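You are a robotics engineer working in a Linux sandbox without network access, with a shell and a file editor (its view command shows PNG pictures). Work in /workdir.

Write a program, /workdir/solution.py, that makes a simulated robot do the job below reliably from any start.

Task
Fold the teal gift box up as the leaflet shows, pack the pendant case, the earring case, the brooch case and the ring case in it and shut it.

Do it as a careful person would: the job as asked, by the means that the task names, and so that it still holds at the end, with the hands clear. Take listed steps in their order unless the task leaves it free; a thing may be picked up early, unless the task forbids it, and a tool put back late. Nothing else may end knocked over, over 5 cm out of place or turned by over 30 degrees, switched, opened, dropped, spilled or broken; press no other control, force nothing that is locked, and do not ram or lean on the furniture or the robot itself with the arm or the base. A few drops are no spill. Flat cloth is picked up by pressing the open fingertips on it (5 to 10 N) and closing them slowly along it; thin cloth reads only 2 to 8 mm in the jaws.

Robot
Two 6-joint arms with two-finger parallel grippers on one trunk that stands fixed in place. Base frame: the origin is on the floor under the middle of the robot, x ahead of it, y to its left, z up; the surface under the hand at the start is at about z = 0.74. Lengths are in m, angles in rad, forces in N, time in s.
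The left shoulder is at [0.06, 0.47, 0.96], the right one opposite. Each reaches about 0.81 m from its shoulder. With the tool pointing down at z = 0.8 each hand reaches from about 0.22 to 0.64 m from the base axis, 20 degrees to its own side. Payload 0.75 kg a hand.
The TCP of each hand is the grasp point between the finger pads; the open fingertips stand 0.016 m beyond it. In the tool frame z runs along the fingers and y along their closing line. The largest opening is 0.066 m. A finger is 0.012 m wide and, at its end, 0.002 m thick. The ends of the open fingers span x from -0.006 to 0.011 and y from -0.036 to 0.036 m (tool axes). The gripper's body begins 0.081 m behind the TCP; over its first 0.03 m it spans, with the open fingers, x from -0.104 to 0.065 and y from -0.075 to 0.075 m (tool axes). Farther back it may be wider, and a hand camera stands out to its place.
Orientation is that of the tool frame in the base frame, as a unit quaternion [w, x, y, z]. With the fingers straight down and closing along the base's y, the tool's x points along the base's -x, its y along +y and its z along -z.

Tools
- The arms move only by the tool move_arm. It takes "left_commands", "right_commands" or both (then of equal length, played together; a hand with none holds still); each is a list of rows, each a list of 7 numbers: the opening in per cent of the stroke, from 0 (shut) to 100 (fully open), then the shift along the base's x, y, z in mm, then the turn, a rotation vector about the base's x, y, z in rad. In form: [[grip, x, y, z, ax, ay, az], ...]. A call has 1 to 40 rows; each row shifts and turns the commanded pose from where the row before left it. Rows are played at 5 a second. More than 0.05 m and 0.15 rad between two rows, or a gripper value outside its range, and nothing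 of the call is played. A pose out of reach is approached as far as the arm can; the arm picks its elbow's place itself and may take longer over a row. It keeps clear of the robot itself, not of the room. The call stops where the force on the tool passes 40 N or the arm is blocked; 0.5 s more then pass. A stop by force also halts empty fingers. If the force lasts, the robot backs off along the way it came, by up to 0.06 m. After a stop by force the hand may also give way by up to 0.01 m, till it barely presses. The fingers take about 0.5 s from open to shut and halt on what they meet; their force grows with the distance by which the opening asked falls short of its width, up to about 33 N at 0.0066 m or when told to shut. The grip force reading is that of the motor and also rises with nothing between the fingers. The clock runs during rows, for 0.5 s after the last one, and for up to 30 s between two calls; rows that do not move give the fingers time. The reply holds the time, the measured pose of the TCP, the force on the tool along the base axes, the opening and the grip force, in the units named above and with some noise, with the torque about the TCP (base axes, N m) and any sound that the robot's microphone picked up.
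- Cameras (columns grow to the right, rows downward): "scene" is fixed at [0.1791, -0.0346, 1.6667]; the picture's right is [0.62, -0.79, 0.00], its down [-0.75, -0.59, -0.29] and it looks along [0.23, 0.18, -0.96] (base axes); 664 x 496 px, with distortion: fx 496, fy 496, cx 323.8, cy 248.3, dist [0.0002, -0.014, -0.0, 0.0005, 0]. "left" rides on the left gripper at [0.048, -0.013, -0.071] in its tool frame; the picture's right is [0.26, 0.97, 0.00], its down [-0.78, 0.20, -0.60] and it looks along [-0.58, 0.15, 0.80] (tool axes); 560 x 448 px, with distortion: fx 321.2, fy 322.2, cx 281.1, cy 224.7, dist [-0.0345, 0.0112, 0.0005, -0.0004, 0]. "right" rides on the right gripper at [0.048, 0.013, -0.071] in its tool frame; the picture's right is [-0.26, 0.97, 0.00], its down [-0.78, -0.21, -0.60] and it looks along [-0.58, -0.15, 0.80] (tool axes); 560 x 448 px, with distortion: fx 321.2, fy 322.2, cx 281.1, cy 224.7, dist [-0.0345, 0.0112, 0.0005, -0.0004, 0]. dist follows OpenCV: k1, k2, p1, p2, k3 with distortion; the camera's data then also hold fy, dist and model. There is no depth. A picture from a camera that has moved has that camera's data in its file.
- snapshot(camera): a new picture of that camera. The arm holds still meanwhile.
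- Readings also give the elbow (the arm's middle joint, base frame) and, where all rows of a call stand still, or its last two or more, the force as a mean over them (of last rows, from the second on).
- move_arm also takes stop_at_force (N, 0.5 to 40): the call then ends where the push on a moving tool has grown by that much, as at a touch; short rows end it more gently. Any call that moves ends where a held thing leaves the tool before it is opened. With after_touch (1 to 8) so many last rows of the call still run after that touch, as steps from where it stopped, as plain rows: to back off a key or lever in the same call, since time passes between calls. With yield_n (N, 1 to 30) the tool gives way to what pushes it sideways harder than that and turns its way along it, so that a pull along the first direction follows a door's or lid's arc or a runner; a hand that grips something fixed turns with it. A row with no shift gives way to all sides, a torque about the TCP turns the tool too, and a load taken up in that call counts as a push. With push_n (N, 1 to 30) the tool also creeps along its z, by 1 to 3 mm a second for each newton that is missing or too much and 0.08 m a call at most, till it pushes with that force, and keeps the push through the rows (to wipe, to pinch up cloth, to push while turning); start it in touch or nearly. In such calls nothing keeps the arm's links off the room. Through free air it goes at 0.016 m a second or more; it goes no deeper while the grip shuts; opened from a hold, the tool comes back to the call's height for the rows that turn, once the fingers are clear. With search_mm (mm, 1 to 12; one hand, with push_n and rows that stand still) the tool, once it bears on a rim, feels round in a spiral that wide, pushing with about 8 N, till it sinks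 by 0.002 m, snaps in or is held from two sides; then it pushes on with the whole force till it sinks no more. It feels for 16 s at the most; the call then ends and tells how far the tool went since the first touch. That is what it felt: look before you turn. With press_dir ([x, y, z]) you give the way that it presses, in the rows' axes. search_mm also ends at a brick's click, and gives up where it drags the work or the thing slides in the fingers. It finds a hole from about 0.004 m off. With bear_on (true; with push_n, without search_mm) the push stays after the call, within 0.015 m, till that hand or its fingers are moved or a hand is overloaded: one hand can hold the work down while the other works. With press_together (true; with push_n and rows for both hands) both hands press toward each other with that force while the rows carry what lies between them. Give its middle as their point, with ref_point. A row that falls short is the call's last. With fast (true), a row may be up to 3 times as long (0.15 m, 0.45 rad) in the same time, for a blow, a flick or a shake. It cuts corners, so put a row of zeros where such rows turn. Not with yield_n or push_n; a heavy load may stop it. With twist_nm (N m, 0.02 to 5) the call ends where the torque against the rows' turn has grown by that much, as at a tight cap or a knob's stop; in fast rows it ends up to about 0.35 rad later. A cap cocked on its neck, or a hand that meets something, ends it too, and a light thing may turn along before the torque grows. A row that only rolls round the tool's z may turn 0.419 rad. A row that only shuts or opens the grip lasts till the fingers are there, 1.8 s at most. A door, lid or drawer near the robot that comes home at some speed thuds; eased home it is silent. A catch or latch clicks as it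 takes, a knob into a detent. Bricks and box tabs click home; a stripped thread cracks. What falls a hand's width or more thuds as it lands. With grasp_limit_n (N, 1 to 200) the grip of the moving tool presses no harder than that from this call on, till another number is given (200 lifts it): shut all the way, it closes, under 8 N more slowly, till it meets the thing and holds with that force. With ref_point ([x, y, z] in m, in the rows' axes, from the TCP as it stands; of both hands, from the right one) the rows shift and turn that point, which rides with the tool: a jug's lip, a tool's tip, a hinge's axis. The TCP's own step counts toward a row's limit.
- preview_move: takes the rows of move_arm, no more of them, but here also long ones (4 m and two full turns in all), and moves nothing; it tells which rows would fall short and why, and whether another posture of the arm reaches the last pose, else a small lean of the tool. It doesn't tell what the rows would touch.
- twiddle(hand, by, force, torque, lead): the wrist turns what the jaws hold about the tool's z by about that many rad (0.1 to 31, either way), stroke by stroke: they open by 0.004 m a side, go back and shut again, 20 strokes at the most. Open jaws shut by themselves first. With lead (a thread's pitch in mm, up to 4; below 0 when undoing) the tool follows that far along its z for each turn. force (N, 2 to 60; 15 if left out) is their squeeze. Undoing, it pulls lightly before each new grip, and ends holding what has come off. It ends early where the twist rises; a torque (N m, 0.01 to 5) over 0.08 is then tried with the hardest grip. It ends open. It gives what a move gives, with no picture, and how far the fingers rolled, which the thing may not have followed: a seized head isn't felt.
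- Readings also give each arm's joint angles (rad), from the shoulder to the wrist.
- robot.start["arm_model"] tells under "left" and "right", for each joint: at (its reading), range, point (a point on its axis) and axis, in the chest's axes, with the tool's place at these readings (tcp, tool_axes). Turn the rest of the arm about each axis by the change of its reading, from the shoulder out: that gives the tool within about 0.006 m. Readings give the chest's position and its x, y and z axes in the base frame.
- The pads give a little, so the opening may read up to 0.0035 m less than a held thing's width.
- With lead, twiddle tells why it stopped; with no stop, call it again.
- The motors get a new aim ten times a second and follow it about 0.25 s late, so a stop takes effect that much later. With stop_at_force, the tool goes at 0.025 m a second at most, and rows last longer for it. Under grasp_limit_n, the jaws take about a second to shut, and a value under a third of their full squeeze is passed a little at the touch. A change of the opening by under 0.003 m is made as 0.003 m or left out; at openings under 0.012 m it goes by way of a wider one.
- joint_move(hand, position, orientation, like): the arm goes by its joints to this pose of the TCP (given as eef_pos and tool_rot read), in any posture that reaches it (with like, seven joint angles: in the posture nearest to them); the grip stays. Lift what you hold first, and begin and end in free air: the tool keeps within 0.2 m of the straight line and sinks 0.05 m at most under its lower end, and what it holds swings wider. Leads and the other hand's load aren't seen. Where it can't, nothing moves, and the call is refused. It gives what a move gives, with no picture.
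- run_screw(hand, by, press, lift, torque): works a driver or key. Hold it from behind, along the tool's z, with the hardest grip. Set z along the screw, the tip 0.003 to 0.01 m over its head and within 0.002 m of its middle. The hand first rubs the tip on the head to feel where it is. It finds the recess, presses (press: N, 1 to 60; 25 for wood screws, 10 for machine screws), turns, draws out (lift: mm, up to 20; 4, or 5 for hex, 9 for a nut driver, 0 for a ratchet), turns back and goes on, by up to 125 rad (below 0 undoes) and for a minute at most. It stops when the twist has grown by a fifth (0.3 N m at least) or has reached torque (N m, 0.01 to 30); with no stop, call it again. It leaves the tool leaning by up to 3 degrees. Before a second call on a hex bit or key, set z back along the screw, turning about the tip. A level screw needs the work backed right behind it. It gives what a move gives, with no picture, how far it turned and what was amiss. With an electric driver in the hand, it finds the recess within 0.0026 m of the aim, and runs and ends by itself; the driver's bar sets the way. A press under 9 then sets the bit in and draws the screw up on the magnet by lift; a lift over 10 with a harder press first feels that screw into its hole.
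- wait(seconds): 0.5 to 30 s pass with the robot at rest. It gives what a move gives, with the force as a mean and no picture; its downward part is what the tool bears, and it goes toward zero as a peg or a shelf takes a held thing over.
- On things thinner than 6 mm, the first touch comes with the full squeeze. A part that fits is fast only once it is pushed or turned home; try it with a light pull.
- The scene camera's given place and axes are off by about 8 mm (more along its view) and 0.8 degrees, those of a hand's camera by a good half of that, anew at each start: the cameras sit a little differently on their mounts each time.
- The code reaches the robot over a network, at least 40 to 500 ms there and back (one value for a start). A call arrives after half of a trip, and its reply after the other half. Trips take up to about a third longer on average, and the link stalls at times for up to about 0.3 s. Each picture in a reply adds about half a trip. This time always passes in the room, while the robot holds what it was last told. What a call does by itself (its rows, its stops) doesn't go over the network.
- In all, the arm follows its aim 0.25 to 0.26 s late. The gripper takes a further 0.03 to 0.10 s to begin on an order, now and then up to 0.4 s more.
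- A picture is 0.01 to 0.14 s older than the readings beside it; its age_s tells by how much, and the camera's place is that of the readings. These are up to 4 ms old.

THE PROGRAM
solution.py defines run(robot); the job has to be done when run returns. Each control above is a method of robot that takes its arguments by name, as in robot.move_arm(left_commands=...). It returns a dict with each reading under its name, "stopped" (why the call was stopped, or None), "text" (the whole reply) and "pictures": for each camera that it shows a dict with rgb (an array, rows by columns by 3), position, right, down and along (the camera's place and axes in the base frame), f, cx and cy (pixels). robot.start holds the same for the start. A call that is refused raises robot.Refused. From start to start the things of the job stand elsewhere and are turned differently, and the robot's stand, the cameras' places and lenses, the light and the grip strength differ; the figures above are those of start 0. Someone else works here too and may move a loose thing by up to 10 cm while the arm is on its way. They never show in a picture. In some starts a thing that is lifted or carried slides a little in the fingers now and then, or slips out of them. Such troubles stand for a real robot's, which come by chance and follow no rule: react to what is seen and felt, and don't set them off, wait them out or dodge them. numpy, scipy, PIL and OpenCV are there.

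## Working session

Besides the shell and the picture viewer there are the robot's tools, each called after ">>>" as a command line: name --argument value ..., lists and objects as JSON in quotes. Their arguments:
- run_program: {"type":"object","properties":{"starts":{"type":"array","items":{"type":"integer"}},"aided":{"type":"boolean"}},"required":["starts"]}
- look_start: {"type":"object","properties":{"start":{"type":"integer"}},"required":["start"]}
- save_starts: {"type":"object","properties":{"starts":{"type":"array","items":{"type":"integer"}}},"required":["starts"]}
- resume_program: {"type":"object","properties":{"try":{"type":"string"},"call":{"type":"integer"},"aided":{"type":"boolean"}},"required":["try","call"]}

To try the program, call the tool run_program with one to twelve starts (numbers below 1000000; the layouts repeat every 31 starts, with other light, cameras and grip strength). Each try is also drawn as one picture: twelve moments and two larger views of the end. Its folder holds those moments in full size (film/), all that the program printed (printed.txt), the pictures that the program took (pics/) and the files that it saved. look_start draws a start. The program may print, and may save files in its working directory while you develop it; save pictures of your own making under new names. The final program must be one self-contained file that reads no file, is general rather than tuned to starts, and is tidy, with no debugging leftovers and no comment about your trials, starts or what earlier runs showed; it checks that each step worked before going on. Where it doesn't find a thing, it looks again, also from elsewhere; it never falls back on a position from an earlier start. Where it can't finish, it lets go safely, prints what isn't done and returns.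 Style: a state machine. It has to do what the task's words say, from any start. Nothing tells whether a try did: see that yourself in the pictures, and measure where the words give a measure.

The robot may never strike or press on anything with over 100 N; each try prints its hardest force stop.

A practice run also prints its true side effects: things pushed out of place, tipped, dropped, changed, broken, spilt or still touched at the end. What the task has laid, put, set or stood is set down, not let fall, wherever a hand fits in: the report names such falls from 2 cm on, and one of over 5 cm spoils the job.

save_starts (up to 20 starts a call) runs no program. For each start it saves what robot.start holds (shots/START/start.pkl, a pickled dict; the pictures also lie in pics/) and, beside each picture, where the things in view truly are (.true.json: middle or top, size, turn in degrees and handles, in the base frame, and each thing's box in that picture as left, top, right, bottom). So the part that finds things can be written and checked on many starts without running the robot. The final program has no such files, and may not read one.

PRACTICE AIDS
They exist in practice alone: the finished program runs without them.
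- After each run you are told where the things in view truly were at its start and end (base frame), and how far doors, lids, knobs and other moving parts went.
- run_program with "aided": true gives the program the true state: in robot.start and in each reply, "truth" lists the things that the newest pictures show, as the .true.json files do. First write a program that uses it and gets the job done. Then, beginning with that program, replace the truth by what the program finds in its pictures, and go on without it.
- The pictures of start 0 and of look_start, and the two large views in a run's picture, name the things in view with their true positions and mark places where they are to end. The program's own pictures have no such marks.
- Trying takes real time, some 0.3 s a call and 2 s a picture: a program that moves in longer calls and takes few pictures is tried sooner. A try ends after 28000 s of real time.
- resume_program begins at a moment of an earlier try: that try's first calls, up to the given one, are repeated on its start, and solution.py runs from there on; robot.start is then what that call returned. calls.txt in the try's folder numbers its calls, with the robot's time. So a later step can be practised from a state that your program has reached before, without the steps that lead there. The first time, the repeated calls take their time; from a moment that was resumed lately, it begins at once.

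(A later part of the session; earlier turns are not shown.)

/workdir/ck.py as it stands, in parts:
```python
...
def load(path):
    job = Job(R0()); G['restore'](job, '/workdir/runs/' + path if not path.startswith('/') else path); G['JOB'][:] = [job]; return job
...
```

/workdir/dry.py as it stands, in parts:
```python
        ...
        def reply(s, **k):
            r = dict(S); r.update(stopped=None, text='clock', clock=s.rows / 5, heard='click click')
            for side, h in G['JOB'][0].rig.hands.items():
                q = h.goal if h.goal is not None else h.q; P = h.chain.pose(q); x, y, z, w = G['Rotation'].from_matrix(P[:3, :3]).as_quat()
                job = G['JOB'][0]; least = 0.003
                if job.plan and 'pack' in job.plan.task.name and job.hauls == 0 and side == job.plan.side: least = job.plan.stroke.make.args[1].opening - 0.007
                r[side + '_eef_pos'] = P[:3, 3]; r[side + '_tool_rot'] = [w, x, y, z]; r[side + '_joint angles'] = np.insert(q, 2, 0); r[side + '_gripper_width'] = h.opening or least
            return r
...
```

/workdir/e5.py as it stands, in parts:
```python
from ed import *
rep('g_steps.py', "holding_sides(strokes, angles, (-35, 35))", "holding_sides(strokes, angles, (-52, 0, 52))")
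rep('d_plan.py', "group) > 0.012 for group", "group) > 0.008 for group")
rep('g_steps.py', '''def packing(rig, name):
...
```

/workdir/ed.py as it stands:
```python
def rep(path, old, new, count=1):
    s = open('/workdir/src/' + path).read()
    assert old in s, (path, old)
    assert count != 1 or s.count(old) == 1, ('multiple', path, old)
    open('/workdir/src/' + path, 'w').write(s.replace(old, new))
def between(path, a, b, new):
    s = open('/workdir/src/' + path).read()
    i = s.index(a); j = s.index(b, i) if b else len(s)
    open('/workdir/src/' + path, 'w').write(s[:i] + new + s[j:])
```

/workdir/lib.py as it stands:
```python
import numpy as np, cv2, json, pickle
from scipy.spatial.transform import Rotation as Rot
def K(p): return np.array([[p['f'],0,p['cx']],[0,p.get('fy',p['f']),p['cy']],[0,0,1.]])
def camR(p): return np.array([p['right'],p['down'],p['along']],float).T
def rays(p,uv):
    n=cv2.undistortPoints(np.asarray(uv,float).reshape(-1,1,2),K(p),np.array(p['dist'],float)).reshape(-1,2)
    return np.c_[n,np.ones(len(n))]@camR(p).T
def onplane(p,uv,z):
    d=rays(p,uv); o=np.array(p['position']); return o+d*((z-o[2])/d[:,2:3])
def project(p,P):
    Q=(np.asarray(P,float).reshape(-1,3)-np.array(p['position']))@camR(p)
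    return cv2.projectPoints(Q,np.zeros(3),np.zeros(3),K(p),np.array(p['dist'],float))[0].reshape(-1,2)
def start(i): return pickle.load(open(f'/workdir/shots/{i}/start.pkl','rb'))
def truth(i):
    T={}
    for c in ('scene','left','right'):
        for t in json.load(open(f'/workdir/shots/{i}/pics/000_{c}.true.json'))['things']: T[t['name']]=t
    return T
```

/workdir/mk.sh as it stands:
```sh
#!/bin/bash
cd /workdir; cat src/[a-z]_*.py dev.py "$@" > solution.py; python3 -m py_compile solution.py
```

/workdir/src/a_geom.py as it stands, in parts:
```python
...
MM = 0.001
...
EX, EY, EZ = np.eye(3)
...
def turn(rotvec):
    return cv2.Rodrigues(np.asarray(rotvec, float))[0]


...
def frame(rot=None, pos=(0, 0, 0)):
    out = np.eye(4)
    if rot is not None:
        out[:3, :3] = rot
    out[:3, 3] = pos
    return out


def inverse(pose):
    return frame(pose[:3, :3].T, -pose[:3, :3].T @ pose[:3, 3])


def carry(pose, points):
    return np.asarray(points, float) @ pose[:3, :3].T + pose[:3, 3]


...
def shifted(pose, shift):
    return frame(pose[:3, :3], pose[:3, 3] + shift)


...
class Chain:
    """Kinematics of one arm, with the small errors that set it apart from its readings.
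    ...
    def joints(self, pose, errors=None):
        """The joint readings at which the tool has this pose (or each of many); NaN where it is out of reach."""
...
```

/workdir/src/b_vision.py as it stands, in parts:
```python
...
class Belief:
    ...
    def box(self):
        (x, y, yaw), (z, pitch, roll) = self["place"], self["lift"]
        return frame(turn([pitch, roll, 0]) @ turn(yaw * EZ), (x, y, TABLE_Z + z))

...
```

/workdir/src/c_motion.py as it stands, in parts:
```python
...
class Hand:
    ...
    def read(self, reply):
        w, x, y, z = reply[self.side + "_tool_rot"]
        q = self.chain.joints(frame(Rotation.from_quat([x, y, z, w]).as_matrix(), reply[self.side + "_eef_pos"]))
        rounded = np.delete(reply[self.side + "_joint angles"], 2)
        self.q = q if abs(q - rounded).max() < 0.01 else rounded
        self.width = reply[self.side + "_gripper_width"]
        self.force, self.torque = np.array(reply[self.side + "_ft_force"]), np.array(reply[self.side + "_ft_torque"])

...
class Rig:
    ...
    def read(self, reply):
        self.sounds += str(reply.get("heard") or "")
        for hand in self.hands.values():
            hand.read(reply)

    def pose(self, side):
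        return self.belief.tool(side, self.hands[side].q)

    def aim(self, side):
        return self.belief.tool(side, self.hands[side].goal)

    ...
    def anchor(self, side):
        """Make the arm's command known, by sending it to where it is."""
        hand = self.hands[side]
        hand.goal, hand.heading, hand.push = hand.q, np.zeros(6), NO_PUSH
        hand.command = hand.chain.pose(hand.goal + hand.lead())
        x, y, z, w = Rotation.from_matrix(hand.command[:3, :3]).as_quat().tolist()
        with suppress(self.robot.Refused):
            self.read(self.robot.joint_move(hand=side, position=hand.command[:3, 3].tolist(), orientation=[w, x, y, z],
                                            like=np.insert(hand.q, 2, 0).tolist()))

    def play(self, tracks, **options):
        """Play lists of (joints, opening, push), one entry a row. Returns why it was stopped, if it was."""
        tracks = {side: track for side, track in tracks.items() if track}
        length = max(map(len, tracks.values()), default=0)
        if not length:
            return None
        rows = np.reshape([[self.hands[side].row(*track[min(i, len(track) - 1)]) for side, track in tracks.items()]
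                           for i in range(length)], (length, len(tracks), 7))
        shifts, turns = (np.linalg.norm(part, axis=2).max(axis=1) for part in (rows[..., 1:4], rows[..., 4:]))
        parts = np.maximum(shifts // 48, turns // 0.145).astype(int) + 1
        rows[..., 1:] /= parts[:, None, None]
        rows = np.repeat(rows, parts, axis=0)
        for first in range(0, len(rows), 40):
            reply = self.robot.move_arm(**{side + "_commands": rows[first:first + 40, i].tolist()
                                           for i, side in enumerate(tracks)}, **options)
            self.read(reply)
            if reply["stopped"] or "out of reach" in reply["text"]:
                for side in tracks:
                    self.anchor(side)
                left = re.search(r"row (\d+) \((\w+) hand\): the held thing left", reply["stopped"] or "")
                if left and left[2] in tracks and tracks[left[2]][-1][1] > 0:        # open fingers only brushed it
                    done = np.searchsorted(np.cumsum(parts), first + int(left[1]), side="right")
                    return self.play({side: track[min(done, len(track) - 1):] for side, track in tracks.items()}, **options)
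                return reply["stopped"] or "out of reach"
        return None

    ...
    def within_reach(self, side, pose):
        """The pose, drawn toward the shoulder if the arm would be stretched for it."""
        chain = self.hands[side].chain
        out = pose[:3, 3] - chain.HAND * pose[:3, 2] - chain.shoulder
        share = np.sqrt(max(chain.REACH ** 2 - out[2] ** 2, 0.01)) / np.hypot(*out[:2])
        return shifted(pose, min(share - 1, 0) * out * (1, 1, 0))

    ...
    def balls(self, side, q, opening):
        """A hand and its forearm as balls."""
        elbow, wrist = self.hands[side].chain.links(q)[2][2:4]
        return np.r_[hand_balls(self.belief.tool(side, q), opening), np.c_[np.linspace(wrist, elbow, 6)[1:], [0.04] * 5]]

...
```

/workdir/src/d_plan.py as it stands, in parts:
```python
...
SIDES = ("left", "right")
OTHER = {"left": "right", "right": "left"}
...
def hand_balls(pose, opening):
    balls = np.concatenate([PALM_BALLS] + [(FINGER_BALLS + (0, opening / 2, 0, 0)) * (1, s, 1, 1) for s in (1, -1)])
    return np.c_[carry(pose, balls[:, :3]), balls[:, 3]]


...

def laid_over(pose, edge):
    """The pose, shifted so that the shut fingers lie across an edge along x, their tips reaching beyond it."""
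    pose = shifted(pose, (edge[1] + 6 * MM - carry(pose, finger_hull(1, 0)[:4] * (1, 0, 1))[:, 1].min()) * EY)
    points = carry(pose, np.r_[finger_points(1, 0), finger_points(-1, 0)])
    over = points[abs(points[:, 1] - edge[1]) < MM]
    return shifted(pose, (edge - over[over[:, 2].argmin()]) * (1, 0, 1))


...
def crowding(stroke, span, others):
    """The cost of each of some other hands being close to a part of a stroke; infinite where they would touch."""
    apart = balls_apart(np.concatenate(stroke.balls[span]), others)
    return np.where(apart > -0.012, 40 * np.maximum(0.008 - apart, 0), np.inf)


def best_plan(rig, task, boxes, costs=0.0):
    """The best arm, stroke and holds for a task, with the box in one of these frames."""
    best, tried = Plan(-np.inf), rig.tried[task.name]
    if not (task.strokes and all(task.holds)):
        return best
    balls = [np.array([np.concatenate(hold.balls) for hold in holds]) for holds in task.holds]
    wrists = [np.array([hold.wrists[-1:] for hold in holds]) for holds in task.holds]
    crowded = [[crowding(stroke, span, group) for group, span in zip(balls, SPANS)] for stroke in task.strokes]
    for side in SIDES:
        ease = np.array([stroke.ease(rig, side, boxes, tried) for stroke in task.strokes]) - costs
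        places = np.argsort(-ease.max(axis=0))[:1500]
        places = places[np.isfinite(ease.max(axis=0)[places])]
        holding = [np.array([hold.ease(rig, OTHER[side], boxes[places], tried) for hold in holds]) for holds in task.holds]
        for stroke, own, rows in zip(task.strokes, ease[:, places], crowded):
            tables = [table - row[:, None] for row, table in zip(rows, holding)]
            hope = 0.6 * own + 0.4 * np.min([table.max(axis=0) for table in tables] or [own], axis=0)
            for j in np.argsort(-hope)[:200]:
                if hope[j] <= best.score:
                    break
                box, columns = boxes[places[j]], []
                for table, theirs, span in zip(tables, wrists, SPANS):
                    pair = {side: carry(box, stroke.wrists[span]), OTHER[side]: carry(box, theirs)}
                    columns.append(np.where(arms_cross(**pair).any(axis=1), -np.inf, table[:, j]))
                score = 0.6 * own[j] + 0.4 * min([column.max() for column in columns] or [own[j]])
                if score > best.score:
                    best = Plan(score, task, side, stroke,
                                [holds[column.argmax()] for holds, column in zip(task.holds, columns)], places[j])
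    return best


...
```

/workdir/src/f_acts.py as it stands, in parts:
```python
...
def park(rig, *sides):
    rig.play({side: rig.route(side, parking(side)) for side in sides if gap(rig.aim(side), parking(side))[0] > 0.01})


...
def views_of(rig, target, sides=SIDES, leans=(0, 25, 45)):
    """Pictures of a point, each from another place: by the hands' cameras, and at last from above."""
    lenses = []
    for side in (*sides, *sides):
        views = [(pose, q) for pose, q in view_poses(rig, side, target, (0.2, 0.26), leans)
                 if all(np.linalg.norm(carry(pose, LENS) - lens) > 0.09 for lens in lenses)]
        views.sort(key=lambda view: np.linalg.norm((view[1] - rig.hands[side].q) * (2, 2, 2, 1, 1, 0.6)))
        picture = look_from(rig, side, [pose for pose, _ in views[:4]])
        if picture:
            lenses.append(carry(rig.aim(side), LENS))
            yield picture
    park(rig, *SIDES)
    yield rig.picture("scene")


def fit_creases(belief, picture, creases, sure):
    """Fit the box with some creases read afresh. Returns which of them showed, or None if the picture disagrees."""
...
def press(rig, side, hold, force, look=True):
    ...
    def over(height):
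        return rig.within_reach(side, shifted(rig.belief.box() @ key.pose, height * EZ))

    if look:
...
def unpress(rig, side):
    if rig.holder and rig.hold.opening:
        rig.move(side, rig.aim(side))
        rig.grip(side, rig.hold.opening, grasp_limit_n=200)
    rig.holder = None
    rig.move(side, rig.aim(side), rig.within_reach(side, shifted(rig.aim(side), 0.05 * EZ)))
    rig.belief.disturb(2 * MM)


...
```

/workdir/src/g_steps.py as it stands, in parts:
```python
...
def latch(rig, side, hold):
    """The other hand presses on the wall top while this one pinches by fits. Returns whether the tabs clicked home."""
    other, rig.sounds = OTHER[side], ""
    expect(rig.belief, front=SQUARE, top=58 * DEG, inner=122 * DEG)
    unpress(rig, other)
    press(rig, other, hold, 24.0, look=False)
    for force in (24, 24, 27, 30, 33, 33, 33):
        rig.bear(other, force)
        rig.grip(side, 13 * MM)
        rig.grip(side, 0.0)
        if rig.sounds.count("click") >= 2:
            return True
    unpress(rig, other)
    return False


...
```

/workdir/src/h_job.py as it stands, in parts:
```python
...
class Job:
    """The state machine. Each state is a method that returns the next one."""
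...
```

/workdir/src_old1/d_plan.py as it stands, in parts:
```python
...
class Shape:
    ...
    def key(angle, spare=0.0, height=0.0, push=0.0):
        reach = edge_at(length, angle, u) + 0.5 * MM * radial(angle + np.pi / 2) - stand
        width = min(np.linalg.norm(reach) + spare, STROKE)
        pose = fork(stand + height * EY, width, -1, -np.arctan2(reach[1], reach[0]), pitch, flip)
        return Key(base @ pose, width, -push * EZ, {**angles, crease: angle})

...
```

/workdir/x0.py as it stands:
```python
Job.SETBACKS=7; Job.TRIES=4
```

```bash
cd /workdir && python3 - <<'E'
from ed import *
rep('c_motion.py','''        with suppress(self.robot.Refused):
            self.read(self.robot.joint_move(hand=side, position=hand.command[:3, 3].tolist(), orientation=[w, x, y, z],
                                            like=np.insert(hand.q, 2, 0).tolist()))
''','''        try:
            self.read(self.robot.joint_move(hand=side, position=hand.command[:3, 3].tolist(), orientation=[w, x, y, z],
                                            like=np.insert(hand.q, 2, 0).tolist()))
        except self.robot.Refused:             # it touches something, and a stop has left its command where it is
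            hand.command = hand.chain.pose(hand.q)
''')
rep('f_acts.py','''        return rig.within_reach(side, shifted(rig.belief.box() @ key.pose, height * EZ))
''','''        return rig.within_reach(side, lifted(rig.belief.box() @ key.pose, height))
''')
rep('f_acts.py','rig.within_reach(side, shifted(rig.aim(side), 0.05 * EZ)))','*(rig.within_reach(side, lifted(rig.aim(side), h)) for h in (0.018, 0.05)))')
rep('d_plan.py','''def laid_over(''','''def lifted(pose, distance):
    """A pose on the way off a hold, which leads up and then back along the fingers."""
    rise = min(distance, 0.018)
    return shifted(pose, rise * EZ - (distance - rise) * pose[:3, 2])


def laid_over(''')
rep('d_plan.py','np.where(apart > -0.012,','np.where(apart > -0.005,')
rep('d_plan.py','''    balls = [np.array([np.concatenate(hold.balls) for hold in holds]) for holds in task.holds]
''','''    balls = [np.array([np.concatenate(hold.balls) for hold in holds]) for holds in task.holds]
    for late in range(1, len(balls)):          # the hand has to come down to this hold beside the other
        above = [hand_balls(shifted(lifted(hold.poses[0], 0.04), 0.02 * EZ), 0) for hold in task.holds[late]]
        balls[late] = np.concatenate([balls[late], above], axis=1)
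''')
rep('h_job.py','''        park(rig, *SIDES)

    def recover''','''        park(rig, *SIDES)
        for side in SIDES:
            rig.anchor(side)

    def recover''')
E
W=220 ./L 46 70 '077_start13' | cut -c1-220; W=220 ./L 50 66 '077_start21' | cut -c1-220; grep -h "^   ! 63" runs/077_start{13,21}/log.txt; python3 - <<'E'
import pickle
for s in (13,21):
    calls={c[0]:c for c in pickle.load(open('/workdir/runs/077_start%d/calls.pkl'%s,'rb'))}
    for n in range(60,66): print(s,n,calls[n][1],{k:(len(v) if hasattr(v,'__len__') else v) for k,v in calls[n][2].items()},(calls[n][3].get('stopped') or '')[:160], calls[n][3].get('right_ft_force'))
E
```

```text
 46 f [50] l [-95 -2 49] miss [-0.2 -1.8 -1.4] F [ 2 2 -3] w 65.0 | y-108 t0 Ls 22
 48 look l ok 110/117 0.99 B 341 167 y-108.2 Ls 20 ['Ls 18(4,0)'] | y-108 t0 Ls 22 
 48 PLAN 2s fold the left side up left 0.29 [2.601, 0.0, 0.559, 0.0, 1.0] [([62, -38, 19], [0.384, 0.0, 1.571])] 
 51 look r ok 160/168 0.99 B 340 165 y-108.2 | y-108 t0 Ls 22 
 54 f [20] r [ 57 -44 4] miss [ 0.4 -2. -0. ] F [ 1 0 16] w 0.0 | y-108 t0 Ls 22
 56 look l ok 119/121 0.99 B 343 166 y-108.2 | y-108 t0 Ls 22 
 57 f [21] l [-112 0 17] miss [-0.3 -0.1 -0.7] F [-1 -3 1] w 30.1 | y-108 t0 Ls 22
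 ! 61 move_arm stopped in row 15 (right hand): the force on the tool passed its limit
 63 h [149] l [-66 1 34] miss [-0.2 -0.2 -0.1] F [ 1 1 -1] w 30.1 | y-107 t0 Ls 59
 63 TROUBLE the left hand was stopped: stopped in row 15 (right hand): the force on the tool passed its limit at 40 N (the readings are from after the stop); the commanded pose is now the measured one
 67 grip 200 l [-66 1 34] miss [-0. -0.2 -0. ] F [1 0 0] w 56.2 | y-107 t0 Ls 56
END 970 {'fold the left side up': 2, 'fold the right side up': 3, 'fold the front up': 2, 'fold the inner wall down': 3, 'raise the back wall': 2, 'pack the pendant case': 2, 'shut the lid': 2} ['the left hand was stoppe
 51 look r ok 81/84 1.00 B 377 123 y-116.7 | y-116 t0 Ls 20 
 54 f [18] r [56 0 3] miss [-0.2 0.1 -0.4] F [ 4 0 16] w 0.0 | y-117 t0 Ls 20
 56 look l ok 119/123 0.99 B 378 123 y-116.8 | y-117 t0 Ls 20 
 57 f [19] l [-115 -2 17] miss [-1.2 -1.5 -0.7] F [0 0 2] w 30.0 | y-117 t0 Ls 20
 ! 61 move_arm stopped in row 15 (right hand): the force on the tool passed its limit
 63 h [149] l [-67 -1 34] miss [-0.3 -0.7 -0.1] F [ 1 -4 0] w 30.0 | y-114 t0 Ls 60
 63 TROUBLE the left hand was stopped: stopped in row 15 (right hand): the force on the tool passed its limit at 40 N (the readings are from after the stop); the commanded pose is now the measured one
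END 686 {'fold the left side up': 2, 'fold the right side up': 2, 'lift the inner': 2, 'fold the inner wall down': 2, 'pack the pendant case': 5} ['the left hand was stopped: stopped in row 15 (right hand): the force on 
13 60 move_arm {'left_commands': 1}  [-0.4, -2.0, 16.4]
13 61 move_arm {'left_commands': 16, 'right_commands': 16} stopped in row 15 (right hand): the force on the tool passed its limit at 40 N (the readings are from after the stop); the commanded pose is now the measured on [0.0, -1.1, -0.2]
13 62 joint_move {'hand': 4, 'position': 3, 'orientation': 4, 'like': 7}  [0.7, 2.6, 0.3]
13 63 joint_move {'hand': 5, 'position': 3, 'orientation': 4, 'like': 7}  [0.2, -1.1, -1.3]
13 64 joint_move {'hand': 4, 'position': 3, 'orientation': 4, 'like': 7}  [-0.5, 0.4, -0.2]
13 65 joint_move {'hand': 5, 'position': 3, 'orientation': 4, 'like': 7}  [-0.4, -1.0, -1.3]
21 60 move_arm {'left_commands': 1}  [-2.0, -4.6, 15.3]
21 61 move_arm {'left_commands': 16, 'right_commands': 16} stopped in row 15 (right hand): the force on the tool passed its limit at 40 N (the readings are from after the stop); the commanded pose is now the measured on [-1.2, -2.0, 1.1]
21 62 joint_move {'hand': 4, 'position': 3, 'orientation': 4, 'like': 7}  [-0.6, -1.6, -0.3]
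21 63 joint_move {'hand': 5, 'position': 3, 'orientation': 4, 'like': 7}  [0.7, 1.1, -1.2]
21 64 joint_move {'hand': 4, 'position': 3, 'orientation': 4, 'like': 7}  [0.7, 0.0, -0.2]
21 65 joint_move {'hand': 5, 'position': 3, 'orientation': 4, 'like': 7}  [0.7, 0.4, -0.5]
```

```bash
cd /workdir && cat > t53.py <<'E'
from ck import *
for s, ck in ((13, 48), (21, 48)):
    calls={c[0]:c for c in pickle.load(open('/workdir/runs/077_start%d/calls.pkl' % s,'rb'))}
    job = load('077_start%d/ck_%d.pkl' % (s, ck)); rig = job.rig
    P = {}
    for side in SIDES:
        r = calls[60][3]; w, x, y, z = r[side + '_tool_rot']; P[side] = frame(Rotation.from_quat([x, y, z, w]).as_matrix(), r[side + '_eef_pos'])
    inv = inverse(rig.belief.box())
    for k in range(16):
        for side in SIDES:
            row = np.array(calls[61][2][side + '_commands'][k]); P[side] = frame(turn(row[4:]) @ P[side][:3, :3], P[side][:3, 3] + row[1:4] * MM)
        a, b = [rig.balls(side, Chain(side).joints(P[side]), o) for side, o in zip(SIDES, (0.03, 0))]
        g = cdist(a[:,:3], b[:,:3]) - a[:,3:] - b[:,3]; i, j = np.unravel_index(g.argmin(), g.shape)
        if k % 3 == 0 or k > 12: print(s, k + 1, [(carry(inv, P[side][:3, 3]) * 1000).round() for side in SIDES], round(g.min()*1000), i, j, np.array(calls[61][2]['right_commands'][k])[1:4].round(1))
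    for side in SIDES: print(calls[60][3][side + '_eef_pos'], calls[61][3][side + '_eef_pos'], calls[60][3][side + '_elbow'], calls[61][3][side + '_ft_force'])
    print(calls[61][3]['stopped'], calls[61][3].get('heard'))
E
./mk.sh x0.py; python3 t53.py; cat po0.txt po1.txt
```

```text
13 1 [array([-118.,   -2.,   25.]), array([ 63., -41.,  17.])] 104 0 2 [-0.  0. -0.]
13 4 [array([-99.,  -3.,  29.]), array([ 62., -41.,  19.])] 86 0 2 [0.1 0.5 0.6]
13 7 [array([-92.,  -3.,  52.]), array([ 62., -41.,  19.])] 81 0 2 [0. 0. 0.]
13 10 [array([-80.,  -3.,  62.]), array([ 61., -41.,  20.])] 72 12 2 [0.  0.1 0.1]
13 13 [array([-65.,  -5.,  47.]), array([ 61., -41.,  19.])] 55 0 2 [-0.  -0.1 -0.1]
13 14 [array([-60.,  -5.,  44.]), array([ 62., -41.,  19.])] 50 0 2 [-0.  -0.2 -0.2]
13 15 [array([-57.,  -5.,  40.]), array([ 62., -41.,  19.])] 46 0 2 [-0.  -0.2 -0.3]
13 16 [array([-54.,  -5.,  36.]), array([ 62., -41.,  19.])] 43 0 2 [-0.  -0.2 -0.3]
[0.3748, 0.2811, 0.769] [0.3622, 0.2377, 0.7852] [0.257, 0.419, 1.189] [-0.5, -0.2, -0.6]
[0.2829, 0.1197, 0.7574] [0.2829, 0.1202, 0.7596] [0.1649, -0.2051, 1.0711] [0.0, -1.1, -0.2]
stopped in row 15 (right hand): the force on the tool passed its limit at 40 N (the readings are from after the stop); the commanded pose is now the measured one None
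21 1 [array([-125.,    0.,   16.]), array([64., -4., 14.])] 100 0 0 [-0.  0. -0.]
21 4 [array([-103.,    6.,   33.]), array([63., -4., 16.])] 78 0 0 [0.2 0.5 0.6]
21 7 [array([-93.,   4.,  46.]), array([63., -4., 16.])] 69 0 0 [0. 0. 0.]
21 10 [array([-80.,   3.,  57.]), array([62., -4., 16.])] 59 0 0 [0.  0.1 0.1]
21 13 [array([-65.,  -3.,  38.]), array([62., -4., 16.])] 40 0 0 [-0.  -0.1 -0.1]
21 14 [array([-61.,  -3.,  35.]), array([63., -4., 16.])] 36 0 0 [-0.1 -0.2 -0.2]
21 15 [array([-58.,  -3.,  31.]), array([63., -4., 16.])] 32 0 0 [-0.1 -0.2 -0.3]
21 16 [array([-55.,  -3.,  26.]), array([63., -4., 15.])] 29 0 0 [-0.1 -0.3 -0.3]
[0.437, 0.2325, 0.7758] [0.4159, 0.1911, 0.7925] [0.2839, 0.398, 1.155] [2.4, -0.9, -1.3]
[0.3443, 0.0678, 0.7543] [0.3437, 0.069, 0.7566] [0.1889, -0.2259, 1.093] [-1.2, -2.0, 1.1]
stopped in row 15 (right hand): the force on the tool passed its limit at 40 N (the readings are from after the stop); the commanded pose is now the measured one None
0 h12 min -2 53s 
2 h7 min 13 53s 
4 h8 min -1 38s 
1 h10 min 9 75s 
3 h11 min -1 66s 
```

```bash
cd /workdir && cat > t54.py <<'E'
import pickle, glob, numpy as np
np.set_printoptions(precision=2, suppress=True, linewidth=200)
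for d in sorted(glob.glob('runs/077_*') + glob.glob('runs/070_*')):
    try: calls = pickle.load(open(d + '/calls.pkl', 'rb'))
    except Exception: continue
    for i, (n, name, kw, r) in enumerate(calls):
        if r.get('stopped') and 'force on the tool' in r['stopped']:
            side = 'right' if '(right hand)' in r['stopped'] else 'left'
            prev = [c for c in calls[:i] if side + '_ft_force' in c[3]][-1][3]
            print(d[5:], n, side, {k[0]: len(v) for k, v in kw.items() if hasattr(v, '__len__')}, r['stopped'][11:17], r['stopped'].split('stop)')[1][:28], np.delete(prev[side + '_joint angles'], 2), prev[side + '_ft_force'])
    for i, (n, name, kw, r) in enumerate(calls[:120]):
        if name == 'move_arm' and len(kw.get('left_commands', [])) == 16 == len(kw.get('right_commands', [])) and not r.get('stopped'):
            for side in ('left', 'right'):
                if np.abs(np.array(kw[side + '_commands'])[:, 1:4]).sum() < 40 and r[side + '_joint angles'][3] < 0.95: print('     ok', d[5:], n, side, np.delete(r[side + '_joint angles'], 2), r[side + '_ft_force'])
E
python3 t54.py
```

```text
070_start15 319 left {'l': 40, 'r': 40} row 15 ; the commanded pose is now  [ 1.29  0.74  1.46 -0.65  1.06  0.83] [-4.9, 2.6, 9.2]
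070_start26 400 left {'l': 18} row 18 ; the commanded pose is now  [ 0.49  1.02  0.92 -0.04  1.21 -1.94] [4.4, -3.0, 21.1]
070_start31 61 left {'l': 15} row 15 ; the commanded pose is now  [ 0.88  0.58  1.68 -0.01  0.93  0.83] [1.3, -1.2, 1.5]
     ok 070_start35 52 right [ 1.25  1.09  0.82 -0.14  0.9   1.96] [-0.1, -2.4, 15.5]
     ok 070_start36 74 right [ 1.12  1.13  0.91  0.53  0.4  -2.2 ] [2.4, -0.7, 13.8]
070_start7 202 left {'l': 1} row 1  ; the commanded pose is now  [ 0.95  0.41  2.17 -0.14  0.53 -0.85] [-8.9, 7.1, 26.5]
070_start7 211 left {'l': 15} row 14 ; the commanded pose is now  [ 0.96  0.35  2.14 -0.15  0.6  -0.84] [1.2, -0.3, 1.2]
070_start7 223 left {'l': 15} row 15 ; the commanded pose is now  [ 0.92  0.36  2.11 -0.08  0.66  2.2 ] [1.3, -0.1, 1.8]
077_start10 379 left {'l': 40, 'r': 40} row 14 ; the commanded pose is now  [ 1.11  0.48  1.97 -0.92  0.61  0.68] [-2.3, -0.5, 3.7]
077_start11 374 left {'l': 39, 'r': 39} row 16 ; the commanded pose is now  [ 1.14  0.49  2.06 -1.27  0.48  0.79] [-3.4, 6.1, 16.5]
077_start13 61 right {'l': 16, 'r': 16} row 15 ; the commanded pose is now  [1.19 1.   1.01 0.07 0.74 1.49] [-0.4, -2.0, 16.4]
077_start13 417 left {'l': 1} row 1  ; the commanded pose is now  [0.58 0.56 1.8  0.74 0.87 1.08] [-1.3, 2.4, 31.8]
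077_start16 486 right {'r': 2} row 2   (hand on the other arm); th [ 1.21  0.64  1.65 -1.4   0.66  1.99] [-6.3, -32.5, 18.8]
077_start17 402 left {'l': 40, 'r': 40} row 15 ; the commanded pose is now  [ 0.39  0.33  2.41  1.82  0.58 -0.33] [-6.2, 4.1, 5.1]
077_start17 442 left {'l': 40, 'r': 40} row 17 ; the commanded pose is now  [ 0.31  0.32  2.44  1.88  0.57 -0.36] [-5.3, 3.3, 5.8]
077_start19 453 left {'r': 1} row 1  ; the commanded pose is now  [ 1.08  0.33  2.49 -1.84  0.66  2.65] [3.1, 2.1, 33.5]
     ok 077_start19 55 right [ 1.22  1.1   0.94  0.09  0.34 -0.14] [-0.9, -2.6, 12.8]
077_start20 344 left {'r': 1} row 1  ; the commanded pose is now  [0.42 0.37 2.48 2.22 0.57 0.41] [6.7, -4.5, 33.1]
077_start20 406 right {'r': 38} row 38  (hand on the other arm); th [ 0.83  1.    0.85  0.7   0.92 -2.87] [4.7, 5.1, -2.4]
077_start21 61 right {'l': 16, 'r': 16} row 15 ; the commanded pose is now  [ 1.09  0.93  1.18  0.    0.65 -1.58] [-2.0, -4.6, 15.3]
077_start21 265 left {'l': 1} row 1  ; the commanded pose is now  [ 0.98  0.51  1.96 -0.03  0.67  2.53] [2.4, -3.0, 24.2]
077_start23 389 left {'l': 40, 'r': 40} row 15 ; the commanded pose is now  [ 1.18  0.52  1.91 -0.95  0.61  0.28] [0.7, 0.6, 7.3]
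077_start23 417 right {'r': 40, 'l': 40} row 20 ; the commanded pose is now  [ 1.25  0.82  1.31 -0.75  0.74  0.16] [-4.9, -0.4, 8.1]
077_start24 378 left {'r': 1} row 1  ; the commanded pose is now  [ 1.16  0.47  2.19 -1.69  0.6   0.84] [0.5, -1.0, 34.0]
```

```bash
cd /workdir && cat > x1.py <<'E'
Job.SETBACKS=1; Job.TRIES=3
RESUME='/workdir/runs/077_start21/ck_48.pkl'
SPLIT=('side up',)
STOP=lambda job: job.tries.total() > 0
_st = st
def st(rig, side, tag=''):
    _st(rig, side, tag)
    if tag.startswith('h'): _st(rig, OTHER[side], '   holder')
E
./mk.sh x1.py; W=200 ./L 48 48 077_start21
```

```text
 48 look l ok 122/128 0.99 B 377 123 y-116.9 Ls 18 ['Ls 15(9,0)'] | y-116 t0 Ls 20 
 48 PLAN 2s fold the left side up left 0.32 [2.601, 0.0, 0.559, 0.0, 1.0] [([62, -4, 19], [0.384, 0.0, 4.712])] 
END 686 {'fold the left side up': 2, 'fold the right side up': 2, 'lift the inner': 2, 'fold the inner wall down': 2, 'pack the pendant case': 5} ['the left hand was stopped: stopped in row 15 (right 
```

>>> resume_program --try "077_start21" --call 48 --aided true

```text
start 21: the program ran to its end; ended at 164 s after 28 calls; force stops 0; side effects: none; picture: runs/079_start21/film.png
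truly, at the start (base frame, m): teal gift box middle [0.378, 0.123, 0.741], turned -117.0 degrees; pendant case middle [0.566, -0.16, 0.752], turned 169.0 degrees; teal gift box inside top [0.379, 0.122, 0.743], turned -117.0 degrees; earring case middle [0.487, -0.139, 0.752], turned 159.0 degrees; brooch case middle [0.545, -0.237, 0.752], turned 162.0 degrees; ring case middle [0.466, -0.216, 0.752], turned 173.0 degrees; order tray middle [0.517, -0.188, 0.744], turned 165.0 degrees; polishing cloth middle [0.508, -0.447, 0.756], its own corners [[0.424, -0.413, 0.741], [0.404, -0.495, 0.742], [0.574, -0.445, 0.741], [0.545, -0.322, 0.741]], 32% lying open; teal gift box right front ear middle [0.251, 0.068, 0.741], turned to -0.0 degrees (shut 90.0, open 0.0); teal gift box right side middle [0.33, 0.028, 0.741], turned to 0.0 degrees (shut 90.0, open 0.0); teal gift box front wall middle [0.3, 0.162, 0.741], turned to -0.0 degrees (shut 90.0, open 0.0); teal gift box right lid wing middle [0.487, -0.04, 0.741], turned to 0.0 degrees (shut 90.0, open 0.0); teal gift box wall top middle [0.279, 0.173, 0.741], turned to -0.0 degrees (shut 90.0, open 0.0); teal gift box right back ear middle [0.407, -0.01, 0.741], turned to 0.0 degrees (shut 90.0, open 0.0); teal gift box inner wall middle [0.259, 0.183, 0.741], turned to -0.0 degrees (shut 90.0, open 0.0); teal gift box back wall middle [0.455, 0.084, 0.741], turned to -0.0 degrees (shut 90.0, open 0.0)
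truly, at the end (base frame, m): teal gift box middle [0.375, 0.124, 0.741], turned -116.0 degrees; pendant case middle [0.566, -0.16, 0.752], turned 169.0 degrees; teal gift box inside top [0.377, 0.124, 0.743], turned -116.0 degrees; earring case middle [0.487, -0.139, 0.752], turned 159.0 degrees; brooch case middle [0.545, -0.237, 0.752], turned 162.0 degrees; ring case middle [0.466, -0.216, 0.752], turned 173.0 degrees; teal gift box right side middle [0.329, 0.028, 0.742], turned to 1.4 degrees (shut 90.0, open 0.0); teal gift box left front ear middle [0.335, 0.244, 0.761], turned to -1.1 degrees (shut 90.0, open 0.0); teal gift box right back ear middle [0.406, -0.009, 0.742], turned to 0.3 degrees (shut 90.0, open 0.0); teal gift box left side middle [0.414, 0.205, 0.761], turned to 80.5 degrees (shut 90.0, open 0.0); teal gift box right front ear middle [0.249, 0.067, 0.742], turned to 0.1 degrees (shut 90.0, open 0.0); teal gift box back wall middle [0.453, 0.086, 0.742], turned to 0.2 degrees (shut 90.0, open 0.0); teal gift box front wall middle [0.297, 0.162, 0.742], turned to 0.1 degrees (shut 90.0, open 0.0); teal gift box wall top middle [0.276, 0.172, 0.742], turned to -0.0 degrees (shut 90.0, open 0.0); teal gift box inner wall middle [0.255, 0.182, 0.742], turned to -0.0 degrees (shut 90.0, open 0.0); teal gift box left back ear middle [0.492, 0.168, 0.761], turned to -1.1 degrees (shut 90.0, open 0.0)
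truly, parts that move: teal gift box right front ear turns from 90 (shut) to 0 (open) degrees: -0 at the start, -0 to 0.1 on the way, 0.1 at the end; teal gift box right side turns from 90 (shut) to 0 (open) degrees: 0 at the start, 0 to 3.1 on the way, 1.4 at the end; teal gift box front wall turns from 90 (shut) to 0 (open) degrees: -0 at the start, -0 to 0.2 on the way, 0.1 at the end; teal gift box right lid wing turns from 90 (shut) to 0 (open) degrees: 0 at the start, 0 to 0 on the way, -0 at the end; teal gift box wall top turns from 90 (shut) to 0 (open) degrees: -0 at the start, -0 to -0 on the way, -0 at the end; teal gift box right back ear turns from 90 (shut) to 0 (open) degrees: 0 at the start, 0 to 0.3 on the way, 0.3 at the end; teal gift box inner wall turns from 90 (shut) to 0 (open) degrees: -0 at the start, -0 to -0 on the way, -0 at the end; teal gift box back wall turns from 90 (shut) to 0 (open) degrees: -0 at the start, -0 to 1 on the way, 0.2 at the end
```

```bash
cd /workdir && W=200 ./L 48 99 079_start21 | cut -c1-150; cat po0.txt po1.txt
```

```text
 48 PLAN 2s fold the left side up left 0.32 [2.601, 0.0, 0.559, 0.0, 1.0] [([62, 4, 19], [0.384, 0.0, 1.571])] 
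 51 look r ok 124/125 0.99 B 379 123 y-117.1 | y-116 t0 Ls 20 
 54 f [18] r [56 0 3] miss [-0.1 0.1 -0.5] F [ 8 0 15] w 0.0 | y-117 t0 Ls 20
 56 look l ok 115/115 0.99 B 378 122 y-116.6 | y-117 t0 Ls 20 
 57 f [19] l [-115 0 16] miss [-1.1 -0.5 -1.1] F [-1 1 1] w 30.0 | y-117 t0 Ls 20
 61 h [19] l [-109 2 16] miss [-3.8 1.8 3.8] F [-2 3 -1] w 30.1 | y-117 t0 Ls 20
 61 holder r [54 1 3] miss [-0.5 0.1 -0.5] F [ 7 0 15] w 0.0 | y-117 t0 Ls 20
 62 h [40] l [-94 1 19] miss [-2.7 0.9 2.5] F [-5 6 -3] w 30.6 | y-117 t0 Ls 40
 62 holder r [54 1 3] miss [-0.5 0.1 -0.4] F [ 9 0 15] w 0.0 | y-117 t0 Ls 40
 63 h [62] l [-89 0 33] miss [-1.1 -0.2 -0.7] F [-5 7 -7] w 30.7 | T 376 124 746 y-116 t3 Ls 48
 63 holder r [54 0 5] miss [-0.7 -0.2 0.9] F [11 -1 20] w 0.0 | T 376 124 746 y-116 t3 Ls 48
 64 h [84] l [-84 -1 37] miss [-6. -0.5 -1.3] F [-7 8 -6] w 31.1 | T 375 124 746 y-116 t3 Ls 62
 64 holder r [54 0 5] miss [-0.7 -0.2 1.1] F [12 0 19] w 0.0 | T 375 124 746 y-116 t3 Ls 62
 65 h [106] l [-74 -1 36] miss [-6.4 -1. -1.9] F [-6 6 -3] w 31.0 | T 375 124 744 y-116 t2 Ls 92
 65 holder r [54 0 4] miss [-0.6 -0.4 0.4] F [ 8 -1 15] w 0.0 | T 375 124 744 y-116 t2 Ls 92
 66 h [127] l [-61 -1 33] miss [-4.3 -1.2 -0.8] F [-5 1 2] w 30.6 | y-116 t0 Ls 121
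 66 holder r [55 0 3] miss [-0.1 -0.2 -0.3] F [ 8 0 15] w 0.0 | y-116 t0 Ls 121
 67 h [149] l [-56 -1 28] miss [-6.3 -1.1 2.6] F [-8 -2 10] w 30.1 | y-116 t0 Ls 137
 67 holder r [55 0 3] miss [-0.1 -0.1 -0.3] F [ 4 1 13] w 0.0 | y-116 t0 Ls 137
 69 h [138] l [-56 -1 30] miss [-3.5 -1. 0.2] F [-3 6 -2] w 30.4 | y-116 t0 Ls 133
 69 holder r [55 0 3] miss [-0.3 -0.1 -0.3] F [ 4 0 19] w 0.0 | y-116 t0 Ls 133
 70 h [116] l [-63 -2 36] miss [-1.5 -1.8 -0.6] F [-1 2 -3] w 30.1 | y-116 t0 Ls 115
 70 holder r [55 0 3] miss [-0.4 -0.2 -0.3] F [ 4 0 17] w 0.0 | y-116 t0 Ls 115
 71 h [95] l [-73 -2 38] miss [-0.4 -2.1 -1.1] F [ 0 0 -4] w 30.1 | y-116 t0 Ls 95
 71 holder r [55 0 3] miss [-0.4 -0.2 -0.3] F [ 4 0 17] w 0.0 | y-116 t0 Ls 95
 72 h [73] l [-82 0 39] miss [1.1 0.1 2. ] F [ 1 -5 1] w 30.0 | y-116 t0 Ls 81
 72 holder r [54 0 3] miss [-0.5 -0.2 -0.3] F [ 3 0 17] w 0.0 | y-116 t0 Ls 81
 76 look l ok 274/277 0.97 B 376 123 y-116.1 Ls 80 ['Ls 78(10,2)'] | y-116 t0 Ls 80 
 76 PLAN 0s lift the right side left 0.36 [0.035, 0.0, -1.0] [] 
halt before lift the right side
END 76 {} [] Ls 80 Rs 1 LF -1 RF 0 LB -1 RB 0 fr 0 top -0 in -0 bk 0 lid -0? Lw -0? Rw -0? flap 0?
0 h12 min -2 53s 
2 h7 min 13 53s 
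4 h8 min -1 38s 
6 h9 min 11 66s 
8 h10 min 7 78s 
10 h10 min 12 79s 
1 h10 min 9 75s 
3 h11 min -1 66s 
5 h10 min -26 81s 
7 h9 min 17 50s 
9 h6 min 6 47s 
```

```bash
cd /workdir && python3 - <<'E'
from ed import *
rep('c_motion.py','''                for side in tracks:
                    self.anchor(side)
''','''                for side in SIDES:
                    if side in tracks or f"({side} hand)" in str(reply["stopped"]):
                        self.anchor(side)
''')
rep('g_steps.py','(24, 24, 27, 30, 33, 33, 33)','(24, 24, 27, 27, 30, 30, 30)')
E
W=200 ./L 880 970 077_start13 | grep -v "case\|look s ok" | cut -c1-190 | head -40
```

```text
880 look r ok 63/63 0.98 B 355 58 y-47.4 | y-47 t0 OFF [('in', 96, '89')]
881 f [] r [-25 25 60] miss [-0.4 -1. -2.2] F [ 2 -6 1] w 34.7 | y-47 t0 
885 f [] r [-25 26 13] miss [-0.2 -0.1 0.2] F [ 2 -2 3] w 34.7 | y-47 t0 
887 grip r [-25 26 13] miss [0.1 0.6 1.1] F [1 1 1] w 41.8 | y-47 t0 
888 f [] r [-26 28 65] miss [-1.4 2.5 2.4] F [ 1 0 -3] w 41.8 | y-47 t0 
890 look r ok 119/127 0.96 B 355 59 y-47.6 | y-47 t0 OFF [('in', 96, '89')]
890 PLAN 0s shut the lid left 0.20 [0.0, 0.489, -0.262, -1.0] [([-3, -62, 55], [0.0, 0.663, 0.0, 1.0])] 
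892 look r ok 75/80 0.99 B 355 59 y-47.5 | y-47 t0 bk 32 lid -0 flap 46? Lw 97? Rw 100? OFF [('in', 96, '89')]
898 f [1, 31, 45] r [ -6 -54 39] miss [ 1. -2. -3.] F [ 1 3 19] w 0.0 | y-47 t0 bk 32 lid -0 flap 46? Lw 97? Rw 100?
899 bear 22.0 r [ -6 -54 39] miss [ 1. -2. -3.1] F [ 0 1 20] w 0.0 | y-47 t0 bk 32 lid -0 flap 46? Lw 97? Rw 100?
901 f [50, 90, 45] l [ 0 48 68] miss [ 0.2 -1.7 -0.1] F [3 2 3] w 63.0 | y-47 t0 bk 91 lid 50 flap 46 Lw 97 Rw 100
902 f r [ -7 -92 79] miss [ 0.6 -0.1 1.1] F [-2 3 -3] w 0.0 | y-47 t0 bk 91 lid 52 flap 46 Lw 97 Rw 100
903 f [66, 90, 45] l [ 0 39 54] miss [-0.5 -1.5 -0.5] F [0 1 4] w 63.4 | y-47 t0 bk 91 lid 66 flap 46 Lw 97 Rw 100
904 look r ok 52/52 0.90 B 354 59 y-47.5 | y-47 t0 bk 91 lid 66 flap 46 Lw 97 Rw 100 OFF [('in', 96, '89')]
905 f r [ -2 -69 93] miss [-2.3 1.2 4.4] F [ 2 -4 2] w 0.0 | y-47 t0 bk 91 lid 67 flap 46 Lw 97 Rw 100
909 both r [ 0 -69 81] miss [-0.1 -1.1 -2.1] F [ 2 -4 2] w 0.0 | y-47 t0 bk 91 lid 68 flap 46 Lw 97 Rw 100
910 both r [ 0 -68 74] miss [-0.2 -1.7 -2.4] F [ 1 -6 4] w 0.0 | y-47 t0 bk 90 lid 70 flap 56 Lw 97 Rw 100?
911 both r [ 0 -64 70] miss [-0.3 -1.2 -1.9] F [ 2 -7 3] w 0.0 | y-47 t0 bk 89 lid 72 flap 64 Lw 97 Rw 100
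912 both r [ 0 -61 66] miss [ 0. -0.9 -1.5] F [ 1 -9 4] w 0.0 | y-47 t0 bk 88 lid 73 flap 78 Lw 97 Rw 100
913 both r [ 0 -56 65] miss [ 0.1 -0.1 0.7] F [ 3 -13 5] w 0.0 | y-47 t0 bk 85 lid 80 flap 76 Lw 97 Rw 100
914 both r [ -2 -51 65] miss [-2.2 -0.1 2.9] F [ 4 -17 7] w 0.0 | y-48 t0 bk 85 lid 80 flap 79 Lw 97 Rw 100
915 both r [ -2 -47 65] miss [-2.3 5.8 17.3] F [ 2 -17 19] w 0.0 | y-49 t0 bk 85 lid 80 flap 79 Lw 97 Rw 100
916 both r [ -2 -47 65] miss [-2. 5.9 17.1] F [ 3 -13 20] w 0.0 | y-49 t0 bk 85 lid 80 flap 79 Lw 97 Rw 100
917 both r [ -2 -66 54] miss [-1.9 1.4 3.1] F [-2 4 -2] w 0.0 | y-50 t0 bk 91 lid 79 flap 50 Lw 97 Rw 100?
918 f r [ -2 -101 85] miss [-1.5 1.9 1.5] F [-2 4 -3] w 0.0 | y-50 t0 bk 91 lid 79 flap 47 Lw 97 Rw 100?
918 TROUBLE the left hand cannot reach [0.4 0.1 0.8]
922 grip 200 l [ 3 41 51] miss [1. 0.1 0.6] F [-1 -1 2] w 66.1 | y-50 t0 bk 90 lid 78 flap 47 Lw 97 Rw 100?
928 look l ok 221/271 0.94 B 337 53 y-45.4 lid 39 bk 59 flap -7 ['lid 18(3,31) bk 72(22,45) flap 0(0,0)'] | y-45 t0 bk 52 lid 47 flap 46 Lw 97 Rw 100? OFF [('in', 96, '89'), ('bk', 59, '52')
928 TROUBLE no hand finds a way to lift the flap
931 grip 200 l [-115 -35 161] miss [ 1.8 -0.6 0.1] F [2 0 1] w 66.1 | y-45 t0 bk 52 lid 47 flap 46 Lw 97 Rw 100?
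936 look l ok 332/362 0.92 B 337 52 y-45.5 lid 48 bk 51 flap 45 ['lid 45(22,0) bk 54(132,0) flap 45(10,10)'] | y-45 t0 bk 52 lid 47 flap 46 Lw 97 Rw 100 OFF [('in', 96, '89')]
936 PLAN 0s shut the lid left 0.27 [0.0, 0.489, 0.0, 1.0] [([-2, -58, 54], [0.0, 0.663, 0.524, 1.0])] 
938 look r ok 157/170 0.98 B 337 53 y-45.6 | y-45 t0 bk 52? lid 47 flap 46 Lw 97 Rw 100 OFF [('in', 96, '89')]
944 f [48, 51, 45] r [-12 -50 41] miss [ 1.2 1. -3.1] F [ 0 2 19] w 0.0 | y-45 t0 bk 52 lid 47? flap 46 Lw 97 Rw 100?
946 f [50, 90, 45] l [ 4 55 87] miss [ 4.2 5.5 20.4] F [-15 10 27] w 63.5 | y-45 t0 bk 68 lid 63 flap 34 Lw 97 Rw 100
947 f r [-12 -90 79] miss [ 0.7 0.7 -0.6] F [ 0 4 -3] w 0.0 | y-45 t0 bk 71 lid 63 flap 36 Lw 95 Rw 100
948 f [66, 90, 45] l [ 1 40 57] miss [1.4 0.1 4.1] F [-2 4 12] w 62.6 | y-45 t0 bk 84 lid 69 flap 37 Lw 95 Rw 100
949 look r ok 49/50 0.94 B 338 48 y-44.9 | y-45 t0 bk 84 lid 68 flap 37 Lw 95 Rw 100 OFF [('top', 84, '91'), ('in', 96, '88'), ('bk', 90, '84'), ('lid', 62, '68')]
950 f r [ -1 -65 105] miss [-1.4 -1.7 -0.7] F [ 0 -4 1] w 0.0 | y-45 t0 bk 85 lid 68 flap 37 Lw 95 Rw 100
954 both r [ 1 -65 96] miss [ 0.8 -2.4 -3.4] F [ 0 -5 2] w 0.0 | y-45 t0 bk 84 lid 69 flap 44 Lw 95 Rw 100
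```

```bash
cd /workdir && for d in runs/070_* runs/077_*; do awk -v d=${d#runs/} '/PLAN/{p=$0} /h \[11[0-9]\]/ && p ~ /flap up/ {pk=$NF} /h \[[0-9]+\] / && p ~ /flap up/ {r=$NF} /look/ && p ~ /flap up/ && pk!="" {split(p,a," "); print d, a[8], a[9], a[11], a[12], a[13], a[14], "peak", pk, "rest", r; pk=""}' $d/log.txt; done; cat po0.txt po1.txt | sort -n | tr '\n' ';'
```

```text
070_start15 right 0.34 0.015, 0.384, 0.0, -1.0] peak 100 rest 60
070_start35 right 0.31 0.015, 0.559, 0.0, -1.0] peak 104 rest 60
070_start36 right 0.33 0.015, 0.559, 0.0, 1.0] peak 104 rest 61
070_start37 right 0.36 0.015, 0.559, 0.0, -1.0] peak 103 rest 60
077_start13 right 0.38 -0.015, 0.559, 0.0, -1.0] peak 77 rest 48
077_start16 right 0.36 0.0, 0.384, 0.0, 1.0] peak 100 rest 59
077_start17 right 0.31 0.0, 0.384, 0.0, 1.0] peak 105 rest 62
077_start21 left 0.22 0.0, 0.384, 0.0, 1.0] peak 102 rest 59
077_start24 right 0.38 0.015, 0.559, 0.0, -1.0] peak 60 rest 49
077_start24 right 0.35 0.015, 0.384, 0.0, -1.0] peak 85 rest 55
0 h12 min -2 53s ;1 h10 min 9 75s ;2 h7 min 13 53s ;3 h11 min -1 66s ;4 h8 min -1 38s ;5 h10 min -26 81s ;6 h9 min 11 66s ;7 h9 min 17 50s ;8 h10 min 7 78s ;9 h6 min 6 47s ;10 h10 min 12 79s ;11 h9 min 13 95s ;
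```

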